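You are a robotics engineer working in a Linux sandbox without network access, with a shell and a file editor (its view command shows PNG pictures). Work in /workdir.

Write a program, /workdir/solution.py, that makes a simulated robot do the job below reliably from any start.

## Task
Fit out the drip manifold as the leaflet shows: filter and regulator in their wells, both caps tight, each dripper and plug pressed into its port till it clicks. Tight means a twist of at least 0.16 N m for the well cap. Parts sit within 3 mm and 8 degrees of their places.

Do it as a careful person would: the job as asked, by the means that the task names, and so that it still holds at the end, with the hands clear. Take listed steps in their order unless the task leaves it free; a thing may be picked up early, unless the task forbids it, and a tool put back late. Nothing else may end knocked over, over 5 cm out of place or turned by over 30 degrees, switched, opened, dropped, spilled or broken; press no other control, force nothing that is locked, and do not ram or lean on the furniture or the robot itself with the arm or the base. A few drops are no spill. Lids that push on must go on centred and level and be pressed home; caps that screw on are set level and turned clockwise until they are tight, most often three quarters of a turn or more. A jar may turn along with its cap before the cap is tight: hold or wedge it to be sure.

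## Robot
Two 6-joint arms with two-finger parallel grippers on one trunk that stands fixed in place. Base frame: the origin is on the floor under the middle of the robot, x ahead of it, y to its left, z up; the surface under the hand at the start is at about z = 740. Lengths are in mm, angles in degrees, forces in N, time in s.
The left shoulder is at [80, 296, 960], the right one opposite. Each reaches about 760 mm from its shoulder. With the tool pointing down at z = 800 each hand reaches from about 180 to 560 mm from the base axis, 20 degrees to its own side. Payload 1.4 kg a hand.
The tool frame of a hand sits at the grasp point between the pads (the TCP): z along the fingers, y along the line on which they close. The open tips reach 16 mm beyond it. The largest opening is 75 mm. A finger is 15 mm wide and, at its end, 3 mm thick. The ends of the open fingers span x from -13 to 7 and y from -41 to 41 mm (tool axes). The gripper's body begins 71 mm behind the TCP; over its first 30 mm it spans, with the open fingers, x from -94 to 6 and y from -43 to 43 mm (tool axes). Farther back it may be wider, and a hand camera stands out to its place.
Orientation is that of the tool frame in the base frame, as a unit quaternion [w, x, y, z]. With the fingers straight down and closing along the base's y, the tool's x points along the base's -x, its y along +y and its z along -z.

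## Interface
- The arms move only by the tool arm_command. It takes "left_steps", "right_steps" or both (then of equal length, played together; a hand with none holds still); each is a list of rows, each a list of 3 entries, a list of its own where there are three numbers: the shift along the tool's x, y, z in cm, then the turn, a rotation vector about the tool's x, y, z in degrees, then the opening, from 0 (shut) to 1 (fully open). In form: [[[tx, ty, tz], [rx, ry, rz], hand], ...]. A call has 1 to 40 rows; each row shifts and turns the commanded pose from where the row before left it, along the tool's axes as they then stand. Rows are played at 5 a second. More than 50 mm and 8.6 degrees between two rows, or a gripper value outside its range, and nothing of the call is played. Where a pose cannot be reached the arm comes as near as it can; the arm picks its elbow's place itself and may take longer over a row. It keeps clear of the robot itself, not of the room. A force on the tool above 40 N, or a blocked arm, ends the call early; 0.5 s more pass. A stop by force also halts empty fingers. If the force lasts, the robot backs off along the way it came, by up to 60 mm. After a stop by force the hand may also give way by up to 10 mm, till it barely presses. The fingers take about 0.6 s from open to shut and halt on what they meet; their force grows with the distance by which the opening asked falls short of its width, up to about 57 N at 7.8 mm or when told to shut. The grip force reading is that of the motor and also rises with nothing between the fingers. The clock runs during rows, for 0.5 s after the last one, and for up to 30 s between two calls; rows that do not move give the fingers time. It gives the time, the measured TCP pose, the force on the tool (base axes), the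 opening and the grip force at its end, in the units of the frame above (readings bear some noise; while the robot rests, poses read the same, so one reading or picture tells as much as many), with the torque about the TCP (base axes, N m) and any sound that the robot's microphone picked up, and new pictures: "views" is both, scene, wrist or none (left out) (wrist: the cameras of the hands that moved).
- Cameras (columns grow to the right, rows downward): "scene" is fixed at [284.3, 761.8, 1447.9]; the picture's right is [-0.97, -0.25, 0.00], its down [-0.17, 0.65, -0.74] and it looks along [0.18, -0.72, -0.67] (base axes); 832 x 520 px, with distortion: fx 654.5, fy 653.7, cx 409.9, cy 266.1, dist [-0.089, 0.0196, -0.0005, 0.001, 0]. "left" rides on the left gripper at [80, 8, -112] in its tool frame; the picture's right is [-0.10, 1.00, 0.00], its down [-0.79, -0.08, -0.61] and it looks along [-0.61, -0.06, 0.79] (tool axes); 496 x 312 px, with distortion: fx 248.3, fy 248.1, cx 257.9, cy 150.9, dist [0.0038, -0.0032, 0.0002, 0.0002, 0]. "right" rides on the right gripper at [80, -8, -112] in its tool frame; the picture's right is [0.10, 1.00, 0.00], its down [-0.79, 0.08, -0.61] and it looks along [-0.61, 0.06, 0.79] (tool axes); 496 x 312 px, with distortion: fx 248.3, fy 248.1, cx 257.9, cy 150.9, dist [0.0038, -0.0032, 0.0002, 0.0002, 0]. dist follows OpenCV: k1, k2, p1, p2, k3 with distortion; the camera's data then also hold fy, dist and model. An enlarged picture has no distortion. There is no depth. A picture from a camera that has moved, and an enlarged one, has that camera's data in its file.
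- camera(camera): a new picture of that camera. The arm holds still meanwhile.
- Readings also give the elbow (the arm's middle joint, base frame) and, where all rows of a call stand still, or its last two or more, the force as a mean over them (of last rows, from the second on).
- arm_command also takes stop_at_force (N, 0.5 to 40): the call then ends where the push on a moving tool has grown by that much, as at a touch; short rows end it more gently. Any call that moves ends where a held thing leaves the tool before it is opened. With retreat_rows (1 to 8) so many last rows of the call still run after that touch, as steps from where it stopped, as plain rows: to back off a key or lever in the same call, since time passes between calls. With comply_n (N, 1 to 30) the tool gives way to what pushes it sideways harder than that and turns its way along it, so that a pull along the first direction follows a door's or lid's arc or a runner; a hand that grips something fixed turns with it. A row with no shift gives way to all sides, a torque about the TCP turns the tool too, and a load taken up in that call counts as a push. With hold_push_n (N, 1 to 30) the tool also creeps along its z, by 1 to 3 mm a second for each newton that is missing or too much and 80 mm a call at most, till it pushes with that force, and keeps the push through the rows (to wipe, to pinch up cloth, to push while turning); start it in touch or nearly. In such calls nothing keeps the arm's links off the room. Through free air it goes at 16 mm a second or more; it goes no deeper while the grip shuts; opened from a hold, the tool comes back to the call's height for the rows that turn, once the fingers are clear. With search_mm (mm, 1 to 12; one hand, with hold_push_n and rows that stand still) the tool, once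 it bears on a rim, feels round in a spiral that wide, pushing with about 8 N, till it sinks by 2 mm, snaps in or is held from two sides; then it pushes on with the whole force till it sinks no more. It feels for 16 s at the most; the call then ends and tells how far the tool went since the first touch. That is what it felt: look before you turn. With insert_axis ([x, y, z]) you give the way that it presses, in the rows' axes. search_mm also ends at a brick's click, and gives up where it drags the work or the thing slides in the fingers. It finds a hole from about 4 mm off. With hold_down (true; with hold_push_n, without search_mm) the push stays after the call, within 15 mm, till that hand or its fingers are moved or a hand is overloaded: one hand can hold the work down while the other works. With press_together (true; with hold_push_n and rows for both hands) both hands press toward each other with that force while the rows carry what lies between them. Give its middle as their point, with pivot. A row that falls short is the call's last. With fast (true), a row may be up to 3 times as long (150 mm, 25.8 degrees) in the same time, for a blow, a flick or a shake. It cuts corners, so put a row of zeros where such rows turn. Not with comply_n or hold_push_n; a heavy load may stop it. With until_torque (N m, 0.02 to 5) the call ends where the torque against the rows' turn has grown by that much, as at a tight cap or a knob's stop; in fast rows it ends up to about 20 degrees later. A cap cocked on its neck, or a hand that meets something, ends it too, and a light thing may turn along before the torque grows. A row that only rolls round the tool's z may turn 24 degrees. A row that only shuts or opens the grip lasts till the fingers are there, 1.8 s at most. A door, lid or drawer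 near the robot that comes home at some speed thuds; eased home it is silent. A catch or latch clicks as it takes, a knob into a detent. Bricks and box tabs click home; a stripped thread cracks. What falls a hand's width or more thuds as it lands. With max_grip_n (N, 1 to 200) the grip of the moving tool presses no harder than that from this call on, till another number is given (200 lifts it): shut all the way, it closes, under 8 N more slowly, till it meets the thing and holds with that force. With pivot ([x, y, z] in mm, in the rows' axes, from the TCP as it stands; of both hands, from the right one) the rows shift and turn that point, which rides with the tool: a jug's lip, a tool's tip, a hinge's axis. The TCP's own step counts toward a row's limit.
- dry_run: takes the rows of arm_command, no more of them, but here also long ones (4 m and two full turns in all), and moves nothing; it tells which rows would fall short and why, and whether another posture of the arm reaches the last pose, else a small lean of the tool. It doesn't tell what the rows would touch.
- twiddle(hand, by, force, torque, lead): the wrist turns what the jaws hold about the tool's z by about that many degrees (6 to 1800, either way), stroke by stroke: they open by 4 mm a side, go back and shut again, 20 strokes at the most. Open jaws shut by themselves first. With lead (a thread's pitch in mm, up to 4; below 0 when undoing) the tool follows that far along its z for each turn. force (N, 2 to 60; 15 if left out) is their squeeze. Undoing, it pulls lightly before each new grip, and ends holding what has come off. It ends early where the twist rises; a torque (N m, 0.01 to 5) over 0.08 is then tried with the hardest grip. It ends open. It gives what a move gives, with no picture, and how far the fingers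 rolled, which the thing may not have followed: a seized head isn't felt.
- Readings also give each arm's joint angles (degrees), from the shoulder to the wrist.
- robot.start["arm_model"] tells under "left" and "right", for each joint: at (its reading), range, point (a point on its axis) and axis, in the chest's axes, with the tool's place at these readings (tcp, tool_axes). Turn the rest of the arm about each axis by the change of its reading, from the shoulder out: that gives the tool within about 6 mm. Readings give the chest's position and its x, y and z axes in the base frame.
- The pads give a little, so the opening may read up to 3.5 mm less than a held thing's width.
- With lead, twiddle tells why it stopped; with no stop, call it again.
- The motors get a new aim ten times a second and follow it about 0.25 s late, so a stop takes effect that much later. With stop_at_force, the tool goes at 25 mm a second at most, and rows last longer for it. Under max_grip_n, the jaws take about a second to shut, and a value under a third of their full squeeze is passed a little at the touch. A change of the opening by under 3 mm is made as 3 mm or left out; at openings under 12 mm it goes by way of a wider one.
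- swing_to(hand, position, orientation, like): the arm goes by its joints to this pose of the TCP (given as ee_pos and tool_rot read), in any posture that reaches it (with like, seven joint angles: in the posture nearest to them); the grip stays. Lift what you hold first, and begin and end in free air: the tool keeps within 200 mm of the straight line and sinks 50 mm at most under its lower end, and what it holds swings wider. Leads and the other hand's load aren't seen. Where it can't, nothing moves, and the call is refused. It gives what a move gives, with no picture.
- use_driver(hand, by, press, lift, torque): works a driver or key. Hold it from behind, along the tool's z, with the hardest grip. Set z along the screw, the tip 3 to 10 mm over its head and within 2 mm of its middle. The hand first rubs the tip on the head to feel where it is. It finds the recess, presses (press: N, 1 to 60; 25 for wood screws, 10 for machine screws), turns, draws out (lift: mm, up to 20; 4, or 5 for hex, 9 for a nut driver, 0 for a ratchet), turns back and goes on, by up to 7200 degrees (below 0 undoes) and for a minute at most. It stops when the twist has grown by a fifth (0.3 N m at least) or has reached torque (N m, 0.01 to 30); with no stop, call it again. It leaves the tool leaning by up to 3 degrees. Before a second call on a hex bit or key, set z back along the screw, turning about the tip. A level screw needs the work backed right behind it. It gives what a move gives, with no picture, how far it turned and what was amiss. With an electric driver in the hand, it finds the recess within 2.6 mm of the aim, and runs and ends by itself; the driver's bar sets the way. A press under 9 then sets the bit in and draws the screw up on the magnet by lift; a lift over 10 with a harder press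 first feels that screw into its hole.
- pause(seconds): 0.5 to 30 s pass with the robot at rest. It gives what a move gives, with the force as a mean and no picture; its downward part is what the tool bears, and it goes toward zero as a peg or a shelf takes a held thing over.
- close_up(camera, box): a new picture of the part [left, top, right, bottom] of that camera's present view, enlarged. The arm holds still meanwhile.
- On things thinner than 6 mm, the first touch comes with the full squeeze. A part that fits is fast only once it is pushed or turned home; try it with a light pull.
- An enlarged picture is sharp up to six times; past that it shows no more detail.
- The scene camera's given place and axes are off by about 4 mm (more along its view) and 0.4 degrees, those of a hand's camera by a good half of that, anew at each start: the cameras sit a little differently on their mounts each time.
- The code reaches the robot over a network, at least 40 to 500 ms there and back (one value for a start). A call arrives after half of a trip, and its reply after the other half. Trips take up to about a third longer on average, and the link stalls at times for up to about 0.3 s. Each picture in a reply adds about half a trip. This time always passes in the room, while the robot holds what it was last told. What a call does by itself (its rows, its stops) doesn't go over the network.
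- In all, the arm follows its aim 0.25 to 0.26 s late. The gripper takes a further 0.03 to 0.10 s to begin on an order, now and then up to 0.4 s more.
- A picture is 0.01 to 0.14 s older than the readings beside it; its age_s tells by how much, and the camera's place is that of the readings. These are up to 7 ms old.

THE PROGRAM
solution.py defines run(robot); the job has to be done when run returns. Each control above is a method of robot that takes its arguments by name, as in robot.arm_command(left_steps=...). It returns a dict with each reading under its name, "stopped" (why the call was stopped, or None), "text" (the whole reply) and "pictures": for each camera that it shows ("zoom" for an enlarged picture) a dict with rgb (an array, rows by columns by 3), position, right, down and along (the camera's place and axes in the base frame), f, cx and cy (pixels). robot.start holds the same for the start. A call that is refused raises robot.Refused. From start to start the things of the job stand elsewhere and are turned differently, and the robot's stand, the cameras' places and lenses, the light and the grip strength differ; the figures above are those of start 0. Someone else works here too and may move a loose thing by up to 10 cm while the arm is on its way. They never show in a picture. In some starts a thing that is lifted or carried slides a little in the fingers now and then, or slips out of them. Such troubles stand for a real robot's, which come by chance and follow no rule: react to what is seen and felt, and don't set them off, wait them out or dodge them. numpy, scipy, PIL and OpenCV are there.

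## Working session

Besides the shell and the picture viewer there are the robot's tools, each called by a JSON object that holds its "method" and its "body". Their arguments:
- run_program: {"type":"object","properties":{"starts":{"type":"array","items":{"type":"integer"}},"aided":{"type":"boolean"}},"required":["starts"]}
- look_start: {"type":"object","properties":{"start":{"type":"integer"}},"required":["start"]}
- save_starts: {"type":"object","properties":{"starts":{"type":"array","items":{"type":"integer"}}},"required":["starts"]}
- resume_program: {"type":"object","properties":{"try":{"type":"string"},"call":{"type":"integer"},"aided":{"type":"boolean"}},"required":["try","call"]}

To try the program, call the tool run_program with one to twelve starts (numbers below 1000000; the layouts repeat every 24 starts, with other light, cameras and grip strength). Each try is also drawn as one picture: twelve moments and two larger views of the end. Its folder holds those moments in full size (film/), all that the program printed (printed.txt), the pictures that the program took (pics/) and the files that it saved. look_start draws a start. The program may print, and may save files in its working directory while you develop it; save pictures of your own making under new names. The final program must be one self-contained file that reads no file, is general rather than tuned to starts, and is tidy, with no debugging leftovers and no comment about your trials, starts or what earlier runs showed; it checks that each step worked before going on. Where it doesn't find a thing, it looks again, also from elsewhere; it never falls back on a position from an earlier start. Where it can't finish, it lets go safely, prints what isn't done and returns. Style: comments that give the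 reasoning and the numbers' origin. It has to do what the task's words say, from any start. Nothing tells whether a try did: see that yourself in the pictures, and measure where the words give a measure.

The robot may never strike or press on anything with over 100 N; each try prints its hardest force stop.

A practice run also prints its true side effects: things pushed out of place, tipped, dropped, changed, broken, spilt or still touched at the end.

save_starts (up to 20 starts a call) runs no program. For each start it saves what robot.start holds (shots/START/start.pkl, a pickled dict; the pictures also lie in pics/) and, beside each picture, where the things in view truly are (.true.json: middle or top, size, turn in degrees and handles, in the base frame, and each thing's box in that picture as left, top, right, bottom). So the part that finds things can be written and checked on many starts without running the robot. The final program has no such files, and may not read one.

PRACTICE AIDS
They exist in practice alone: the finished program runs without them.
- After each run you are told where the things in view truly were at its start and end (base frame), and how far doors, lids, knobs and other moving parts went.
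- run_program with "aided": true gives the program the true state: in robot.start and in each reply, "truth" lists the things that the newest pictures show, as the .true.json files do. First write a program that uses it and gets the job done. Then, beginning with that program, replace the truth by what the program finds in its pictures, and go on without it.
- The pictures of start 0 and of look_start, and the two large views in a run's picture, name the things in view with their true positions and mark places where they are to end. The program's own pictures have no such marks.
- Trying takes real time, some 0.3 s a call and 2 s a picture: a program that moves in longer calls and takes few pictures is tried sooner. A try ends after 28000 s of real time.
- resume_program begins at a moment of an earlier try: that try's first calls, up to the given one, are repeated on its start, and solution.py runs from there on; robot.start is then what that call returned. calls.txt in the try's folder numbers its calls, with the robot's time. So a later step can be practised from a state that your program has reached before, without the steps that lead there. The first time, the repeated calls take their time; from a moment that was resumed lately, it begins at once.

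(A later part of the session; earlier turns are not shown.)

```bash
cd /workdir && cat src/50_kinematics.py src/55_arm.py
```

```text
# --------------------------------------------------------------------------------------
# The robot's build, from its arm model and from pictures. The six joints are counted as:
# yaw (anticlockwise from ahead), shoulder, elbow, wrist pitch, wrist swing (0 in the arm's
# plane) and roll.
# --------------------------------------------------------------------------------------

OUTWARD = {"left": 1, "right": -1}
LINKS = np.array([(0, 0, 0), (20, 0, 0), (0, 0, 264), (-60, 0, 245), (0, 0, 74), (0, 0, 0)], float)
AXES = np.array([(0, 0, 1), (0, 1, 0), (0, 1, 0), (0, 1, 0), (-1, 0, 0), (0, 0, 1)], float)
WRIST_TO_TOOL = np.array([44.0, 0.0, 166.3])
CRANK = np.arctan2(LINKS[3, 0], LINKS[3, 2])        # radians by which the forearm is set off
# A few degrees inside the joints' ranges. The elbow stays 14 degrees short of straight,
# where the force readings would go wild, and the arm stays ahead of the shoulders.
LOWEST, HIGHEST = np.array([(-100, -70, 28, -85, -85, -116), (100, 110, 168, 87, 85, 116)], float)


def shoulder(side):
    return np.array([60.0, 300.0 * OUTWARD[side], 960.0])


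def forward(side, joints):
    """The poses of the six links and of the tool."""
    frames = [pose(shoulder(side))]
    for link, axis, turn in zip(LINKS, AXES, joints):
        frames.append(frames[-1] @ pose(link, rot(*(axis * turn))))
    return np.array(frames[1:] + [frames[-1] @ pose(WRIST_TO_TOOL)])


def inverse(side, tools):
    """The joint angles for one tool pose or many, elbow up; NaN where it is out of reach."""
    x, y, z, position = np.moveaxis(tools[..., :3, :], -1, 0)
    wrist = position - tools[..., :3, :3] @ WRIST_TO_TOOL - shoulder(side)
    ahead = unit(wrist * [1, 1, 0])
    pitch = np.arctan2(-(z * ahead).sum(-1), -z[..., 2])
    swing = np.arcsin(np.clip((z * np.cross(UP, ahead)).sum(-1), -1, 1))
    unrolled = np.sin(pitch)[..., None] * UP - np.cos(pitch)[..., None] * ahead
    roll = np.arctan2(-(y * unrolled).sum(-1), (x * unrolled).sum(-1))
    _, offset, upper, fore, last, _ = norm(LINKS)
    out, up = norm(wrist[..., :2]) - offset + last * np.sin(pitch), wrist[..., 2] + last * np.cos(pitch)
    span = np.hypot(out, up)
    with np.errstate(invalid="ignore"):
        lean = np.arctan2(out, up) - np.arccos((upper ** 2 + span ** 2 - fore ** 2) / (2 * upper * span))
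        bend = np.arccos((span ** 2 - upper ** 2 - fore ** 2) / (2 * upper * fore))
    elbow = bend - CRANK
    return np.degrees(np.stack([np.arctan2(wrist[..., 1], wrist[..., 0]), lean, elbow,
                                np.pi + pitch - lean - elbow, swing, roll], -1))


def elbow_turn(joints, shift):
    """How far the elbow has to turn to shift the wrist, at one posture or many."""
    yaw, lean, elbow = np.radians(joints.T[:3])
    out, bend = shift[0] * np.cos(yaw) + shift[1] * np.sin(yaw), elbow + CRANK
    upper, fore = (out * np.sin(slant) + shift[2] * np.cos(slant) for slant in (lean, lean + bend))
    return -np.degrees((upper / norm(LINKS[3]) + fore / norm(LINKS[2])) / np.sin(bend))


def jacobian(side, joints):
    """The tool's shift (mm) and turn (degrees) for one degree of each joint."""
    frames = forward(side, joints)
    axes = np.einsum("nij,nj->ni", frames[:6, :3, :3], AXES)
    return np.c_[np.radians(np.cross(axes, frames[6, :3, 3] - frames[:6, :3, 3])), axes].T


# Cross-sections of a finger: z, then x from and to on its pad, then x and height of its back.
FINGER = np.array([(14, -4.6, 5.9, 7.0, 2.4), (0, -16.8, 6, 4.9, 6.1), (-30, -35.7, 3.3, 8.3, 12.2),
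                   (-48, -52.5, 5.3, 6.1, 22.6), (-71, -62, 6, 6, 25)])


def finger_corners(width):
    """By finger, section and corner, in the tool frame."""
    one = np.array([[(low, 0, z), (high, 0, z), (back, thick, z), (low, 0.7 * thick, z)]
                    for z, low, high, back, thick in FINGER]) + (0, width / 2, 0)
    return np.array([one, one * [1, -1, 1]])


def fingers(width, pieces=4):
    return Body([Hull(finger[i:i + 2].reshape(-1, 3), SIDE) for finger in finger_corners(width) for i in range(pieces)])


GRIPPER_RAIL = Body([Slab((-94, -66, -100), (8, 66, -62), SIDE)])
# The beam that the arms stand on, and the housings of their shoulders.
STAND = Body([Slab((-80, -433, 788), (163, 433, 855), DARK)]
             + [Slab((0, y - 55, 855), (125, y + 55, 1010), DARK) for y in (-300, 300)])


# A finger's outline from the side: z, the x of its slanting edge (the other is at 7) and its thickness.
FINGER_OUTLINE = [(15, -3.5, 3), (10, -8, 4), (5, -12.5, 5), (0, -17, 6), (-7, -23, 8), (-15, -30, 10),
                  (-23, -37.5, 12), (-32, -46, 15), (-41, -56, 19), (-49, -72, 22), (-55, -92, 24), (-65, -92, 24)]


@lru_cache
def hand_balls(side):
    """Balls in the tool frame that cover the shut hand, as x, y, z, radius and the share of the opening
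    by which they move along y. They include the room that each piece needs, which grows from the
    fingertips back because the wrist's angle is unsure."""
    moving = [(x, sign * y, z, (15 - z) / 25, sign / 2) for z, edge, thick in FINGER_OUTLINE
              for x in np.linspace(edge, 7, 2 - int(edge / 12)) for y in (0, thick) for sign in (1, -1)]
    rail = [(x, y, -80, 15, 0) for x in np.linspace(-83, -3, 6) for y in np.linspace(-33, 33, 5)]
    motor = [(-80, 0, -100, 20, 0)] + [(-43, 0, z, 38, 0) for z in (-115, -140, -166)]
    camera = [(x, 8 * OUTWARD[side], -120, radius, 0) for x, radius in ((15, 13), (40, 13), (62, 13), (86, 21))]
    return np.array(moving + rail + motor + camera)


def arm_balls(side, tools, joints, hand, widths):
    """The middles and radii of balls that cover the arm beyond its elbow, for each of some poses."""
    yaw, lean, pitch = np.radians([joints[:, 0], joints[:, 1], joints[:, 1:4].sum(1)])[..., None]
    ahead = np.c_[np.cos(yaw), np.sin(yaw), 0 * yaw]
    wrist = tools[:, :3, 3] - tools[:, :3, :3] @ WRIST_TO_TOOL
    elbow = shoulder(side) + LINKS[1, 0] * ahead + LINKS[2, 2] * (np.sin(lean) * ahead + np.cos(lean) * UP)
    knuckle = wrist - LINKS[4, 2] * (np.sin(pitch) * ahead + np.cos(pitch) * UP)
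    motor = wrist + 68 * (np.sin(pitch) * UP - np.cos(pitch) * ahead)
    links = np.stack([motor] + [elbow + share * (knuckle - elbow) for share in np.linspace(0, 1, 5)], 1)
    local = hand[:, :3] + widths[:, None, None] * hand[:, 4:] * [0, 1, 0]
    middles = local @ tools[:, :3, :3].transpose(0, 2, 1) + tools[:, None, :3, 3]
    return np.concatenate([middles, links], 1), np.r_[hand[:, 3], np.full(6, 55)]


# --------------------------------------------------------------------------------------
# An arm. Its joints are springs with dry friction, and their readings are a little off.
# --------------------------------------------------------------------------------------

class Setback(Exception):
    """A step didn't work out; it may when it is tried afresh."""


STIFFNESS = np.radians([80, 80, 80, 10, 10, 10])        # N m a degree, from pressing on the bench
FRICTION = np.array([0.4, 1.3, 1.2, 0.95, 0.95, 0.9])   # degrees by which a joint trails its command
PLAY = np.array([0.2, 0.1, 0.1, 0.1, 0.1, 0.1])         # degrees by which a link trails its reading
MASSES = np.array([0.0, 0.65, 1.15, 0.7, 0.6, 0.4, 0.3])    # kg, lumped at the joints and the tool
SAG = np.array([0.0, 0.06, 0.04, 0.45, 0.7, 0.0])       # degrees that a link bends for each N m of weight
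LEAST_STEP = np.array([0.15, 0.2, 0.3, 0.6, 0.4, 0.3])  # degrees that a joint jumps when it comes unstuck
JOINT_SETS = np.indices((2,) * 6).reshape(6, -1).T[1:]
MISS_WEIGHTS = np.array([1, 1, 0.3, 0.25, 0.25, 0.1])   # of mm along and degrees about x, y, z
HOVER = 40.0    # mm above a part from where the hand looks at it and goes straight down


class Arm:
    """Joint angles and poses are the true ones unless they are called read or aimed."""

    def __init__(self, robot, side):
        self.robot, self.side = robot, side
        self.base, self.shift, self.offsets, self.sag, self.slack = np.eye(4), np.zeros(3), np.zeros(6), SAG, np.zeros(6)
        self.local = np.eye(4)                          # a correction that holds near the present posture
        self.lags = np.array([-FRICTION, FRICTION])     # aim minus reading, going down and going up
        self.rising, self.push, self.stopped = np.ones(6, int), 0.0, False
        self.clicks, self.popped = 0, False
        self._take(robot.start)
        self.goal, self.shunned = self.read, []         # where it last set out for, and postures that led to setbacks
        self.aim, self.opening, self.first_read = forward(side, self.read)[6], self.width, self.read
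        # An idle arm waits out at its side. On the scene camera's side it lies low, or its elbow would hide the bench.
        in_view = robot.start["pictures"]["scene"]["position"][1] * OUTWARD[side] > 0
        self.parked = np.array([95.0 * OUTWARD[side], *((48, 55, 45) if in_view else (-5, 105, 70)), 0, 0])
        self.mount = inv(self.aim) @ camera_pose(robot.start["pictures"][side])
        self.bench_colour = np.ones(3)
        self.held = self.grip = None                    # a part, and its pose in the tool frame

    def _take(self, reply):
        self.reply, self.width = reply, reply[self.side + "_width"]
        # A barb snaps as it goes home, and pops if it is knocked out again.
        self.clicks += bool(re.search("heard:.*(snap|click)", reply.get("text", "")))
        self.popped |= bool(re.search("heard:.*pop", reply.get("text", "")))
        yaw, lean, _, elbow, pitch, swing, roll = reply[self.side + "_joint angles"]
        sign = OUTWARD[self.side]
        read = np.array([-sign * yaw, lean, elbow, pitch, sign * (swing - 90), -sign * roll])
        # The angles come in tenths of a degree; the position reading is finer and sharpens them.
        slopes = jacobian(self.side, read)[:3]
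        miss = reply[self.side + "_ee_pos"] - forward(self.side, read)[6, :3, 3]
        self.read = read + slopes.T @ np.linalg.solve(slopes @ slopes.T + 8 * np.eye(3), miss)

    def misreading(self, joints):
        """True angles minus read ones: a fixed offset, and the links' bending under their weight."""
        frames = forward(self.side, joints)
        levers = frames[None, :, :3, 3] - frames[:6, None, :3, 3]
        moments = np.cross(np.einsum("jk,jkx->jx", np.triu(np.tile(MASSES, (6, 1))), levers), -9.81e-3 * UP)
        return self.offsets + self.sag * np.einsum("ni,nij,nj->n", moments, frames[:6, :3, :3], AXES)

    @property
    def joints(self):
        return self.read + self.misreading(self.read) - self.slack

    @property
    def tool(self):
        return self.tool_at(self.joints)

    @property
    def sinking(self):
        """The turn that lowers the tool by 1 mm at the shoulder alone, so that no other joint can jerk it aside."""
        return np.eye(6)[1] / -jacobian(self.side, self.joints)[2, 1]

    @property
    def is_parked(self):
        return abs(self.joints - self.parked).max() < 12

    def shift_share(self, joints):
        """The readings are also off by a shift. It fades as the arm straightens: sightings bear out
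        only that share of it which 8 degrees at the elbow can make."""
        return 8 / np.maximum(abs(elbow_turn(joints, self.shift)), 8)

    def tool_at(self, joints):
        return self.local @ self.base @ pose(self.shift * self.shift_share(joints)) @ forward(self.side, joints)[6]

    def solve(self, tools):
        """The joint angles for tool poses, and the degrees they have to spare (below 0: none)."""
        tools = inv(self.local @ self.base) @ tools
        places, share = tools[..., :3, 3].copy(), np.ones(tools.shape[:-2])
        for step in 0.5 ** np.arange(1, 9):
            tools[..., :3, 3] = places - share[..., None] * self.shift
            joints = inverse(self.side, tools)
            share = np.minimum(share + np.where(self.shift_share(joints) >= share, step, -step), 1)
        spare = np.minimum(joints - LOWEST - np.maximum(self.offsets, 0), HIGHEST - joints + np.minimum(self.offsets, 0))
        spare = np.min([spare.min(-1)] + [(abs(joints - bad).max(-1) - 15).clip(0.1) for bad in self.shunned], axis=0)
        return joints, np.nan_to_num(spare, nan=-90.0)

    def _rows_to(self, aim):
        """Rows from the present aim to a new one, each within 50 mm and 8.6 degrees."""
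        start, whole = self.aim, inv(self.aim) @ aim
        count = int(max(norm(whole[:3, 3]) / 48, norm(rotvec(whole)) / 8.4)) + 1
        rows = []
        for i in range(count):
            goal = blend(start, aim, (i + 1) / count)
            step, self.aim = inv(self.aim) @ goal, goal
            rows.append([(step[:3, 3] / 10).tolist(), rotvec(step).tolist(), float(np.clip(self.opening / 75, 0, 1))])
        return rows

    def reset_aim(self):
        """Rows only shift the aim, and after a stop or hard work it is no longer known. In free air, set it outright."""
        aim = forward(self.side, self.read)[6]
        with suppress(self.robot.Refused):
            self._take(self.robot.swing_to(
                hand=self.side, position=aim[:3, 3].tolist(), like=list(self.reply[self.side + "_joint angles"]),
                orientation=np.roll(Rotation.from_matrix(aim[:3, :3]).as_quat(), 1).tolist()))
            self.aim, self.lags = aim, np.array([-FRICTION, FRICTION])

    def back_off(self):
        """After a stop, go straight up till the hand is in free air."""
        start = self.tool[2, 3]
        for _ in range(4):
            if self.tool[2, 3] < start + 25:
                with suppress(Setback):
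                    self._play(self._rows_to(raised(self.aim, 25)))
        self.stopped = False
        self.reset_aim()

    def _play(self, rows, **options):
        moves = np.abs([row[:2] for row in rows]).max() > 1e-3
        for first in range(0, len(rows), 40):
            self._take(self.robot.arm_command(**{self.side + "_steps": rows[first:first + 40]}, **options))
            if self.reply["stopped"] or moves and "out of reach" in self.reply["text"]:
                reason = self.reply["stopped"] or "out of reach"
                self.aim, self.push, self.stopped = forward(self.side, self.read)[6], 0.0, True
                raise Setback(f"the {self.side} arm stopped: {reason}")

    def follow(self, path, push=0.0, touching=False, **options):
        """Go through joint angles, one a row, each joint aimed ahead by what it trails.
        With a push (N, downward) the springs are wound up to give that force by the end."""
        before, last, rows = self.read, self.joints, []
        pushes = np.linspace(self.push, push, len(path) + 1)
        for i, joints in enumerate(path):
            moves = abs(joints - last) > 0.04
            rising = np.where(moves, joints > last, self.rising)
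            turns_back, self.rising = (rising != self.rising).any(), rising
            if turns_back and i == 0:
                rows += self._rows_to(self._aim_for(last, pushes[0]))
            last = np.where(moves, joints, last)
            rows += self._rows_to(self._aim_for(last, pushes[i + 1]))
        self.push = push
        try:
            self._play(rows + self._rows_to(self.aim), **options)
        finally:
            self.slack = np.clip(self.slack + self.read - before, -PLAY, PLAY)
        if not (push or touching):
            self._learn_lags(before)

    def _aim_for(self, joints, push):
        torques = -push * np.degrees(jacobian(self.side, joints)[2]) / 1000
        ahead = self.lags[self.rising, range(6)] + PLAY * (2 * self.rising - 1) + torques * (1 / STIFFNESS + self.sag)
        return forward(self.side, joints - self.misreading(joints) + ahead)[6]

    def _learn_lags(self, before):
        """In free air, what a joint now trails is its lag in the direction that it went."""
        this, other, sign = (self.rising, range(6)), (1 - self.rising, range(6)), 2 * self.rising - 1
        lags = inverse(self.side, self.aim) - self.read
        self.lags[this] = np.where(np.isnan(lags), self.lags[this], lags)
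        if abs(self.read - before).max() > 20:
            # After a long way the change is one of weight, and holds for the other direction too.
            self.lags[other] = self.lags[this] - 2 * FRICTION * sign
        else:
            # A lag far from what friction explains comes from an unforeseen touch.
            self.lags[this] = self.lags[other] + sign * np.clip(self.lags[1] - self.lags[0], 0.6 * FRICTION, 3.6 * FRICTION)

    def straight(self, goal, step=20.0):
        """The joint angles along the straight way to a pose, at most `step` mm or half as many degrees apart."""
        start = self.tool
        whole = inv(start) @ goal
        count = int(max(norm(whole[:3, 3]), 2.5 * norm(rotvec(whole))) / step) + 1
        path = self.solve(np.array([blend(start, goal, (i + 1) / count) for i in range(count)]))[0]
        if np.isnan(path).any():
            raise Setback(f"the {self.side} arm can't reach there")
        return path

    def move(self, goal, step=20.0, **options):
        self.follow(self.straight(goal, step), **options)

    def rise(self, height=HOVER):
        """Straight up, or where that is out of reach, at the shoulder alone."""
        if self.solve(raised(self.tool, height))[1] > -2:
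            self.move(raised(self.tool, height), 10)
        else:
            self.follow([self.joints - up * self.sinking for up in np.linspace(0, height, 5)[1:]])

    def settle(self, goal, within, point=(0, 0, 0)):
        """Correct till a point of the tool is that near to its place, above all sideways. Each joint that
        moves adds its own jerk, so each time only those joints move that promise the least miss."""
        for _ in range(10):
            lever = self.tool[:3, :3] @ point
            miss = np.r_[apply(goal, point) - apply(self.tool, point), rotvec(goal @ inv(self.tool))] * MISS_WEIGHTS
            if norm(miss) < within:
                return
            shifts, turns = np.split(jacobian(self.side, self.joints).T, 2, axis=1)
            slopes = JOINT_SETS[:, :, None] * np.c_[shifts + np.cross(np.radians(turns), lever), turns] * MISS_WEIGHTS
            steps = np.linalg.solve(slopes @ slopes.transpose(0, 2, 1) + 0.003 * np.eye(6), slopes @ miss[:, None])[..., 0]
            steps = np.sign(steps) * np.maximum(abs(steps), LEAST_STEP)
            left = norm(miss - np.einsum("nj,njk->nk", steps, slopes)) ** 2 + norm(0.4 * LEAST_STEP * norm(slopes)) ** 2
            self.follow([self.joints + steps[left.argmin()]])

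    def set_fingers(self, width, force=200):
        self.opening = width
        self._play(self._rows_to(self.aim) * 2, max_grip_n=force)

    def look(self, points=None):
        """A sharp picture of the hand camera's whole view, or of the part round some points."""
        picture = close_up(self.robot, self.side, self.tool @ self.mount, points)
        return View(picture, self.tool @ self.mount, self.bench_colour, self.cover(self.width))

    def cover(self, width):
        """What of the hand is in its camera's view, in the camera's frame."""
        return (fingers(width) + GRIPPER_RAIL).moved(inv(self.mount))


def close_up(robot, camera, place, points):
    lens = robot.start["pictures"][camera]
    size = np.array(lens["rgb"].shape[1::-1])
    low, span = np.zeros(2), size
    if points is not None:
        local = apply(inv(place), points)
        pixels = (lens["cx"], lens["cy"]) + lens["f"] * local[:, :2] / np.maximum(local[:, 2:], 1.0)
        pixels = np.clip(pixels, 0, size)
        span = size * np.clip((np.ptp(pixels, axis=0) / size).max(), 1 / 5, 1)
        low = np.clip((pixels.min(0) + pixels.max(0) - span) / 2, 0, size - span)
    return robot.close_up(camera=camera, box=[int(edge) for edge in np.r_[low, low + span]])["pictures"]["zoom"]
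```

```bash
cd /workdir && cat src/75_hands.py src/80_job.py
```

```text
# --------------------------------------------------------------------------------------
# The hands' work. Each step checks its own outcome and raises a Setback where it failed.
# --------------------------------------------------------------------------------------

# Where to try for a port, in mm from where it is seen: away from the camera, which is the unsure
# direction, and across. The port's chamfer takes a barb from 2 mm off.
SEARCH = [(0, 0), (0, 0), (2, 0), (-2, 0), (0, 0), (0, 1.7), (0, -1.7), (4, 0), (-4, 0), (2, 1.7), (-2, -1.7), (2, -1.7), (-2, 1.7)]
THREAD_PITCH, THREAD_LENGTH = 3.0, 9.0      # mm, from how a cap sinks as it is turned
ROUND_CAP = 62.0                            # an opening that clears a cap by 10 mm a side
# 0.16 N m are asked for. The rest covers the wrist's friction, which wavers by 0.1 N m; the pads slip at 0.9.
TIGHT = 0.45


class Hands:
    def __init__(self, place, eyes):
        self.place, self.eyes = place, eyes

    def come_over(self, arm, tool, height=HOVER):
        self.place.drop_corrections()
        self.place.travel(arm, arm.solve(raised(tool, height))[0])

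    def close_round(self, arm, tool, force=200):
        """Down over a part, with a halt above it to line up, and shut: gently first, so that it isn't flicked away."""
        if arm.tool[2, 3] > tool[2, 3] + 25:
            arm.move(raised(tool, 22), 8)
            arm.settle(raised(tool, 22), 2.0)
        arm.move(tool, 5)
        arm.settle(tool, 1.3)
        arm.set_fingers(0, min(force, 25))
        arm.set_fingers(0, force)

    def let_go(self, arm, part):
        """Unwind the joints first, or the hand would spring when the fingers open. It still veers
        by some millimetres as the joints come unstuck, so it opens as far as there is room."""
        arm.follow([arm.joints] * 2, touching=True)
        arm.held = None
        widths = np.minimum(arm.width + np.array([40, 30, 20, 12]), 75)
        room = self.place.room(arm, np.array([raised(arm.tool, 3)] * 4), widths, [part], 6)
        arm.set_fingers(widths[room >= room[-1] - 0.5][0] if room[-1] > 0 else widths[-1])
        arm.rise()
        arm.reset_aim()

    def pick_up(self, part, hold):
        arm = hold.arm
        arm.opening = hold.opening
        self.come_over(arm, hold.tool)
        # Close to the board, what counts is the place of the part and the fingers against the board's.
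        if Body(MANIFOLD, self.place.manifold).distance(part.middle[None], 99)[0] < 30:
            self.eyes.correct_near(arm, part.middle)
        tool = self.eyes.look_again(arm, part) @ hold.tool
        change, room = inv(hold.tool) @ tool, self.place.room(arm, np.array([tool, raised(tool, 22)]), hold.opening, [part])
        if norm(change[:3, 3]) > 12 or norm(rotvec(change)) > 12 or room.min() < -1.5:
            raise Setback(f"the {part.kind.name} lies otherwise than it seemed")
        self.close_round(arm, tool, 25 if hold.grip.skew else 200)
        grip = inv(arm.tool) @ part.place
        arm.held, arm.grip = part, pose((0, hold.grip.pose[1, 3] - grip[1, 3], 0)) @ grip
        self.taken_at = arm.tool
        arm.rise()
        self.eyes.check_hold(arm)

    def hold_for(self, arm, goal):
        """How to set the held part at a goal, as it now sits in the fingers."""
        self.place.drop_corrections()
        return hold_to_set(self.place, arm, arm.held, goal, Grip(1, arm.grip, arm.width + 1, None, None))

    def set_down(self, arm, goal=None):
        """Lay the held part on the bench: at a goal, else at any free place, else where it came from."""
        part, hold = arm.held, NO_HOLD if goal is None else self.hold_for(arm, goal)
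        if not hold.merit:
            hold = max((self.hold_for(arm, goal) for goal in free_places(self.place, part)), key=lambda hold: hold.merit)
        tool = hold.tool if hold.merit else raised(self.taken_at, 3)
        self.come_over(arm, tool)
        arm.move(raised(tool, 8), 10)
        arm.settle(raised(tool, 8), 3.0)
        arm.move(raised(tool, -3), 4, touching=True)
        part.place = raised(tool, -3) @ arm.grip
        self.let_go(arm, part)
        self.eyes.look_again(arm, part)

    def shift(self, plan):
        self.pick_up(plan.part, plan.take)
        self.set_down(plan.take.arm, plan.goal)

    def rake(self, stroke):
        """Reach over a part with shut fingers, bear on it lightly and draw it along."""
        arm, part = stroke.arm, stroke.part
        arm.opening = RAKE_OPENING
        self.come_over(arm, stroke.start)
        part_was = part.middle
        self.eyes.look_again(arm, part)
        if norm(part.middle - part_was) > 12:
            raise Setback(f"the {part.kind.name} lies otherwise than it seemed")
        start, end = (pose(part.middle - part_was) @ tool for tool in (stroke.start, stroke.end))
        arm.move(raised(start, 15), 8)
        arm.settle(raised(start, 15), 2.0)
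        arm.move(start, 4, touching=True)
        arm.move(end, 4, touching=True)
        part.place = blend(start, end, 0.5) @ inv(start) @ part.place      # it rolls or slips under the fingers
        arm.rise()
        self.eyes.look_again(arm, part)

    def line_up(self, arm, seat):
        """Bring the held part 10 mm above a seat's mouth and measure both with the same camera.
        Gives the tool pose at which the part is in the seat."""
        for _ in range(3):
            hold = self.hold_for(arm, seat.rest)
            if not hold.merit:
                break
            self.come_over(arm, hold.tool, seat.depth + 30)
            arm.move(raised(hold.tool, seat.depth + 10), 8)
            seen = self.eyes.check_hold(arm)
            now = hold.tool @ arm.grip
            if seen and angle(now[:3, 2], UP) < 3:
                self.eyes.correct_near(arm, seat.mouth)
                return pose(seat.rest[:3, 3] - now[:3, 3]) @ about(now[:3, 3], align(now[:3, 2], UP)) @ hold.tool
        raise Setback(f"the {arm.held.kind.name} sits badly in the fingers")

    def insert(self, arm, seat):
        """Set the held part into its seat with a light hand, and let go once it is seen to be caught there."""
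        def sunk():
            return seat.mouth[2] - (arm.tool @ arm.grip)[2, 3]

        clicks = arm.clicks
        for i, offset in enumerate(SEARCH):
            if i % 4 == 0:
                tool = self.line_up(arm, seat)
            aside = rot(z=heading(seat.mouth - (tool @ arm.mount)[:3, 3])) @ (*offset, 0)
            hover = arm.tool_at(arm.solve(pose(aside + seat.depth * UP) @ tool)[0] - 3 * arm.sinking)
            arm.move(hover, 8)
            arm.settle(hover, 0.8, arm.grip[:3, 3])
            arm.follow([arm.joints + (more - sunk()) * arm.sinking for more in (0, 2, 4)], push=1.5)
            # A cap sinks too little for its entry to be felt.
            if sunk() > 3 or seat.kind is CAP:
                for push in (3, 6):
                    if sunk() < seat.depth - 1:
                        arm.move(pose(aside) @ tool, 5, push=push)
                # The links bend and the part may slide, so only a look tells how deep it is.
                arm.follow([arm.joints], push=1.5)
                self.eyes.check_hold(arm)
                self.eyes.correct_near(arm, seat.mouth)
                if sunk() > seat.catch:
                    seat.part, seat.fast = arm.held, seat.clicks and arm.clicks > clicks
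                    seat.part.place = raised(seat.rest, seat.depth - sunk())
                    return self.let_go(arm, seat.part)
                arm.move(raised(arm.tool, sunk() + 20), 8, touching=True)
                tool = self.line_up(arm, seat)
        raise Setback(f"the {seat.kind.name} doesn't go in")

    def confirm(self, arm, seat):
        if not self.eyes.sits_right(arm, seat):
            raise Setback(f"the {seat.kind.name} doesn't seem to sit right")

    def press(self, seat):
        """Press a part home with the shut fingertips, on a dripper to both sides of its nozzle. At a lean of
        12 degrees the wrist is right above them and doesn't give way."""
        solid, tips = seat.kind.solid, (5, 0, 16)
        face = solid.z[solid.r > 0.75 * seat.kind.radius].max()
        ways = [Grip(1 - abs(lean - 12) / 50, pose(tips, pointing(0, lean).T) @ pose(-(face + 2.5) * UP), 2, lean, 0)
                for lean in range(6, 37, 6)]
        hold = best_take(self.place, seat.part, seat.home, dict.fromkeys(self.place.arms, ways))
        if not hold.merit:
            raise Setback(f"no hand gets above the {seat.kind.name}")
        arm, clicks = hold.arm, hold.arm.clicks
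        arm.opening = 40
        self.come_over(arm, raised(hold.tool, seat.height))
        self.confirm(arm, seat)
        arm.opening = hold.opening
        self.close_round(arm, raised(hold.tool, seat.height), 15)
        home = raised(arm.tool, hold.tool[2, 3] - arm.tool[2, 3] - 2.5)
        # Touch first: in the air, winding up the wrist would swing the tips aside.
        gap = arm.tool[2, 3] - home[2, 3] - seat.height
        arm.follow([arm.joints + more * arm.sinking for more in (gap / 2, gap, gap + 1.5)], push=2)
        try:
            # A fit takes up to 25 N. At a reading of 40 N the robot would back off.
            for push in range(6, 39 if seat.clicks else 27, 4):
                if arm.clicks > clicks or arm.tool[2, 3] < home[2, 3] - 12 or norm(arm.reply[arm.side + "_force"]) > 33:
                    break
                arm.move(raised(home, min(0, arm.tool[2, 3] - home[2, 3] - 1)), 5, push=push)
        finally:
            seat.fast = seat.clicks and arm.clicks > clicks
        self.let_go(arm, seat.part)
        self.confirm(arm, seat)
        # A part that stays silent under the full push was home already if it is seen that low; else it stands 1 mm higher.
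        if seat.clicks and not seat.fast and seat.height > 0.4:
            raise Setback(f"the {seat.kind.name} didn't click")
        seat.fast = seat.clicks

    def plan_stroke(self, seat):
        """The arm and its poses, 3 degrees apart, for the longest clockwise stroke round a cap.
        At a lean of 15 degrees the wrist is right above the cap and hardly moves."""
        strokes = []
        for arm in self.place.arms:
            for lean in range(10, 41, 5):
                tools = np.array([pose(seat.home[:3, 3] + 22 * UP, pointing(-turn, lean)) for turn in range(0, 720, 3)])
                joints, spare = arm.solve(tools)
                clear = (self.place.room(arm, tools, ROUND_CAP, [seat.part]) > 3) & (spare > 4) & (joints[:, 2] > 42)
                clear &= arm.solve(raised(tools, THREAD_LENGTH + HOVER))[1] > 0
                runs = np.split(tools, np.flatnonzero(~clear | (np.diff(joints[:, 5], prepend=0) < 0)))
                stroke = max(runs, key=len)[1:]
                strokes.append((len(stroke) * (1 - abs(lean - 15) / 50), arm, stroke))
        return max(strokes, key=lambda choice: choice[0])[1:]

    def level_cap(self, arm, seat, stroke):
        """A cap may perch on its neck's rim. Fingers that shut on it from two sides nudge it to the middle, where it drops."""
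        quarter = raised(stroke[-31:], THREAD_LENGTH + 2)
        for _ in range(4):
            if self.eyes.sits_right(arm, seat, leeway=0.4) and seat.height < THREAD_LENGTH + 1:
                return
            arm.move(quarter[-1], 8)
            for way in (quarter[::-3], quarter[::3]):
                arm.follow(arm.solve(way)[0])
                self.close_round(arm, way[-1], 10)
                arm.set_fingers(ROUND_CAP)
            arm.rise()
        self.confirm(arm, seat)

    def screw(self, seat):
        """Turn a cap clockwise, stroke by stroke, till it resists."""
        arm, stroke = self.plan_stroke(seat)
        if len(stroke) < 15:
            raise Setback("no hand can turn the cap")
        arm.opening = ROUND_CAP
        self.come_over(arm, raised(stroke[-1], THREAD_LENGTH))
        self.level_cap(arm, seat, stroke)
        height, twists = seat.height, []
        arm.move(raised(stroke[-1], height + 3), 8)
        while not seat.fast and height > -THREAD_LENGTH / 2:
            arm.set_fingers(ROUND_CAP)
            back = arm.solve(raised(stroke[::3], max(height, 0) + 2))[0][::-1]
            arm.follow(back)
            # What the wrist reads while it turns in free air is its own friction.
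            arm.follow(back[-2:-1])
            twists.append(arm.reply[arm.side + "_moment"][2])
            self.close_round(arm, raised(stroke[3], max(height, 0)))
            if abs(arm.width - 2 * CAP.radius) > 5:
                break
            start, turn, twist = arm.tool, 0, 0
            while turn < 3 * (len(stroke) - 4) and not seat.fast:
                # The twist rises over the last 20 degrees, so steps of 12 can't pass it by.
                turn = min(turn + (12 if twist < 0.12 else 2), 3 * (len(stroke) - 4))
                arm.move(raised(about(seat.mouth, rot(z=-turn)) @ start, -THREAD_PITCH * turn / 360), 16, push=3)
                twist = arm.reply[arm.side + "_moment"][2] - np.median(twists)
                seat.fast = twist > TIGHT
            height -= THREAD_PITCH * turn / 360
            arm.follow([arm.joints], touching=True)
        seat.part.place = seat.home if seat.fast else seat.rest
        self.let_go(arm, seat.part)
        if not seat.fast:
            raise Setback("a cap doesn't get tight")
        self.confirm(arm, seat)

    def recover(self):
        """After a setback: hands empty and in free air."""
        for arm in self.place.arms:
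            if arm.held is None and arm.opening == 0:
                arm.set_fingers(arm.width + 12)
            if arm.stopped:
                arm.back_off()
            elif self.place.gaps(arm, arm.tool[None], arm.joints[None], np.array([arm.width]))[0] < 8:
                arm.rise()
            if arm.held is not None:
                self.eyes.check_hold(arm)
                self.set_down(arm)


# --------------------------------------------------------------------------------------
# The job.
# --------------------------------------------------------------------------------------

# The leaflet's steps in their order. Its view from above and the labels on the board give the
# ports, which are counted from the wells.
STEPS = [(FILTER, [FILTER_WELL]), (REGULATOR, [REGULATOR_WELL]), (CAP, [FILTER_WELL, REGULATOR_WELL]),
         (RED_DRIPPER, [NEAR_PORTS[0], FAR_PORTS[2]]), (GREEN_DRIPPER, [FAR_PORTS[0], NEAR_PORTS[3]]),
         (BLUE_DRIPPER, [NEAR_PORTS[1], FAR_PORTS[3]]), (PLUG, [FAR_PORTS[1], NEAR_PORTS[2]])]


class Seat:
    """Where a part belongs: its pose when it is home, and at rest when it has only been set in. It is
    caught once its foot is some way past the mouth. A cap's way is too short to tell that for sure."""

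    def __init__(self, kind, spot, manifold):
        self.kind, self.part, self.fast, self.done = kind, None, False, False
        self.in_well, self.clicks = kind in (FILTER, REGULATOR), spot in NEAR_PORTS + FAR_PORTS
        mouth, home, proud, self.catch = ((WELL_TOP, 25.5, 6.0, 7.0) if self.in_well else
                                          (PORT_TOP, 40.1, 1.2, 4.0) if self.clicks else (WELL_TOP, 54.0, THREAD_LENGTH, -0.5))
        self.home, self.rest = (manifold @ pose((*spot, height)) for height in (home, home + proud))
        self.mouth, self.depth = apply(manifold, (*spot, mouth)), mouth - home - proud

    @property
    def height(self):
        """How far above home its part was last seen."""
        return (self.part.place - self.home)[2, 3]


class Job:
    def __init__(self, robot):
        self.place = Workplace(robot)
        self.eyes = Eyes(self.place)
        self.hands = Hands(self.place, self.eyes)
        # A picture that shows nothing of what is sought may leave a fit without data, which is a ValueError.
        self.troubles, self.seats = (Setback, robot.Refused, ValueError), []

    def inspect(self, seat):
        """Look at a seat from up to three sides. A part that none of them shows rightly in it counts as loose again."""
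        for arm in self.eyes.face(seat.mouth + 10 * UP, 220, slant=45, count=3):
            if self.eyes.sits_right(arm, seat):
                return
        part, seat.part, seat.fast, seat.done = seat.part, None, False, False
        self.eyes.lose(part, "isn't in its seat")

    def loose(self, kind):
        return [part for part in self.place.parts if part.kind is kind and all(seat.part is not part for seat in self.seats)]

    def make_handier(self, choices, least):
        """Move one of some parts, each with its grips for its seat, to where it is easier to take: by
        carrying it or by raking it. Tells whether there was a way with more than the least merit."""
        ways = [way for part, for_seat in choices
                for way in (plan_shifting(self.place, part, for_seat), plan_raking(self.place, part))]
        way = max(ways, key=lambda way: way.merit)
        if way.merit > least:
            (self.hands.rake if isinstance(way, Stroke) else self.hands.shift)(way)
        return way.merit > least

    def gather(self):
        """Bring nearer each part that no hand would get at once the manifold is full."""
        self.eyes.seek(KINDS)
        for part in 2 * self.place.parts:       # one stroke of the rake may not be enough
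            full = copy(self.place)
            full.parts = [part] + [Part(seat.kind, seat.home) for seat in self.seats
                                   if KINDS.index(seat.kind) < KINDS.index(part.kind)]
            take = best_take(full, part, part.place, dict.fromkeys(full.arms, grips(part.kind)))
            if take.merit < 0.3:
                seat = next(seat for seat in self.seats if seat.kind is part.kind)
                self.make_handier([(part, grips_at_seat(full, part, seat.rest))], take.merit)

    def fetch(self, seats):
        """Bring a part to one of some seats, or to a place from which it can be brought there."""
        place, kind = self.place, seats[0].kind
        self.eyes.seek([kind])
        if not self.loose(kind):
            raise Setback(f"no {kind.name} is to be seen")
        place.drop_corrections()
        pairs = [(part, seat, grips_at_seat(place, part, seat.rest)) for part in self.loose(kind) for seat in seats]
        take, part, seat = max(((best_take(place, part, part.place, choices), part, seat) for part, seat, choices in pairs),
                               key=lambda choice: choice[0].merit)
        if take.merit < 0.35 and self.make_handier([pair[::2] for pair in pairs[::len(seats)]], take.merit):
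            return
        if not take.merit:
            self.eyes.lose(part, "seems to lie where no hand gets at it")
        self.hands.pick_up(part, take)
        self.hands.insert(take.arm, seat)

    def finish(self, seat):
        """Make a part fast that has been set in. The filter and the regulator only need that where they sit tight."""
        if seat.fast or seat.in_well:
            self.inspect(seat)
        if not (seat.fast or seat.in_well and seat.height < 1.5):
            self.place.drop_corrections()
            (self.hands.screw if seat.kind is CAP else self.hands.press)(seat)
        seat.done = seat.fast or seat.height < 2

    def fill(self, seats):
        """Do one of the leaflet's steps. What was begun before a setback is first looked at afresh."""
        for seat in seats:
            if seat.part is not None and not seat.done:
                self.inspect(seat)
        for _ in range(12):     # a part takes two rounds, and one more each time it is shifted
            left = sorted((seat for seat in seats if not seat.done), key=lambda seat: seat.part is None)
            if not left:
                return
            if left[0].part is None:
                self.fetch(left)
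            else:
                self.finish(left[0])
        raise Setback(f"the work on the {seats[0].kind.name} doesn't get on")

    def review(self):
        """After a pop, look over all that had clicked. What stands proud has to be pressed again."""
        if any(arm.popped for arm in self.place.arms):
            for seat in self.seats:
                if seat.clicks and seat.done:
                    self.inspect(seat)
                    seat.fast = seat.done = seat.height < 0.3
        for arm in self.place.arms:
            arm.popped = False

    def persist(self, step, *arguments):
        """Do a step, starting it afresh and in another posture after each setback, till the same one has come a sixth time."""
        setbacks = []
        while True:
            for arm in self.place.arms:
                arm.shunned = arm.shunned[-3:] + [arm.goal] if setbacks else []
            try:
                self.hands.recover()
                return step(*arguments)
            except self.troubles as trouble:
                setbacks.append(str(trouble))
                if len(setbacks) > 16 or setbacks.count(str(trouble)) > 5:
                    raise
                print("Trying again:", trouble)

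    def get_bearings(self):
        self.persist(self.eyes.find_fixtures)
        self.persist(self.eyes.survey)
        for arm in self.place.arms[::-1]:
            self.persist(self.eyes.sight_from_postures, arm)

    def do(self):
        self.get_bearings()
        self.seats = [Seat(kind, spot, self.place.manifold) for kind, spots in STEPS for spot in spots]
        with suppress(*self.troubles):
            self.persist(self.gather)
        for _ in range(3):
            for kind, _ in STEPS:
                self.persist(self.fill, [seat for seat in self.seats if seat.kind is kind])
            self.persist(self.review)

    def stand_clear(self):
        for arm in self.place.arms:
            with suppress(*self.troubles):
                self.persist(self.place.park, arm)


def run(robot):
    job = Job(robot)
    try:
        job.do()
    except job.troubles as trouble:
        print("Giving up:", trouble)
    job.stand_clear()
    left = [seat.kind.name for seat in job.seats if not seat.done] if job.seats else ["all parts"]
    print("Not fitted: " + ", ".join(left) if left else "All parts are fitted.")
```

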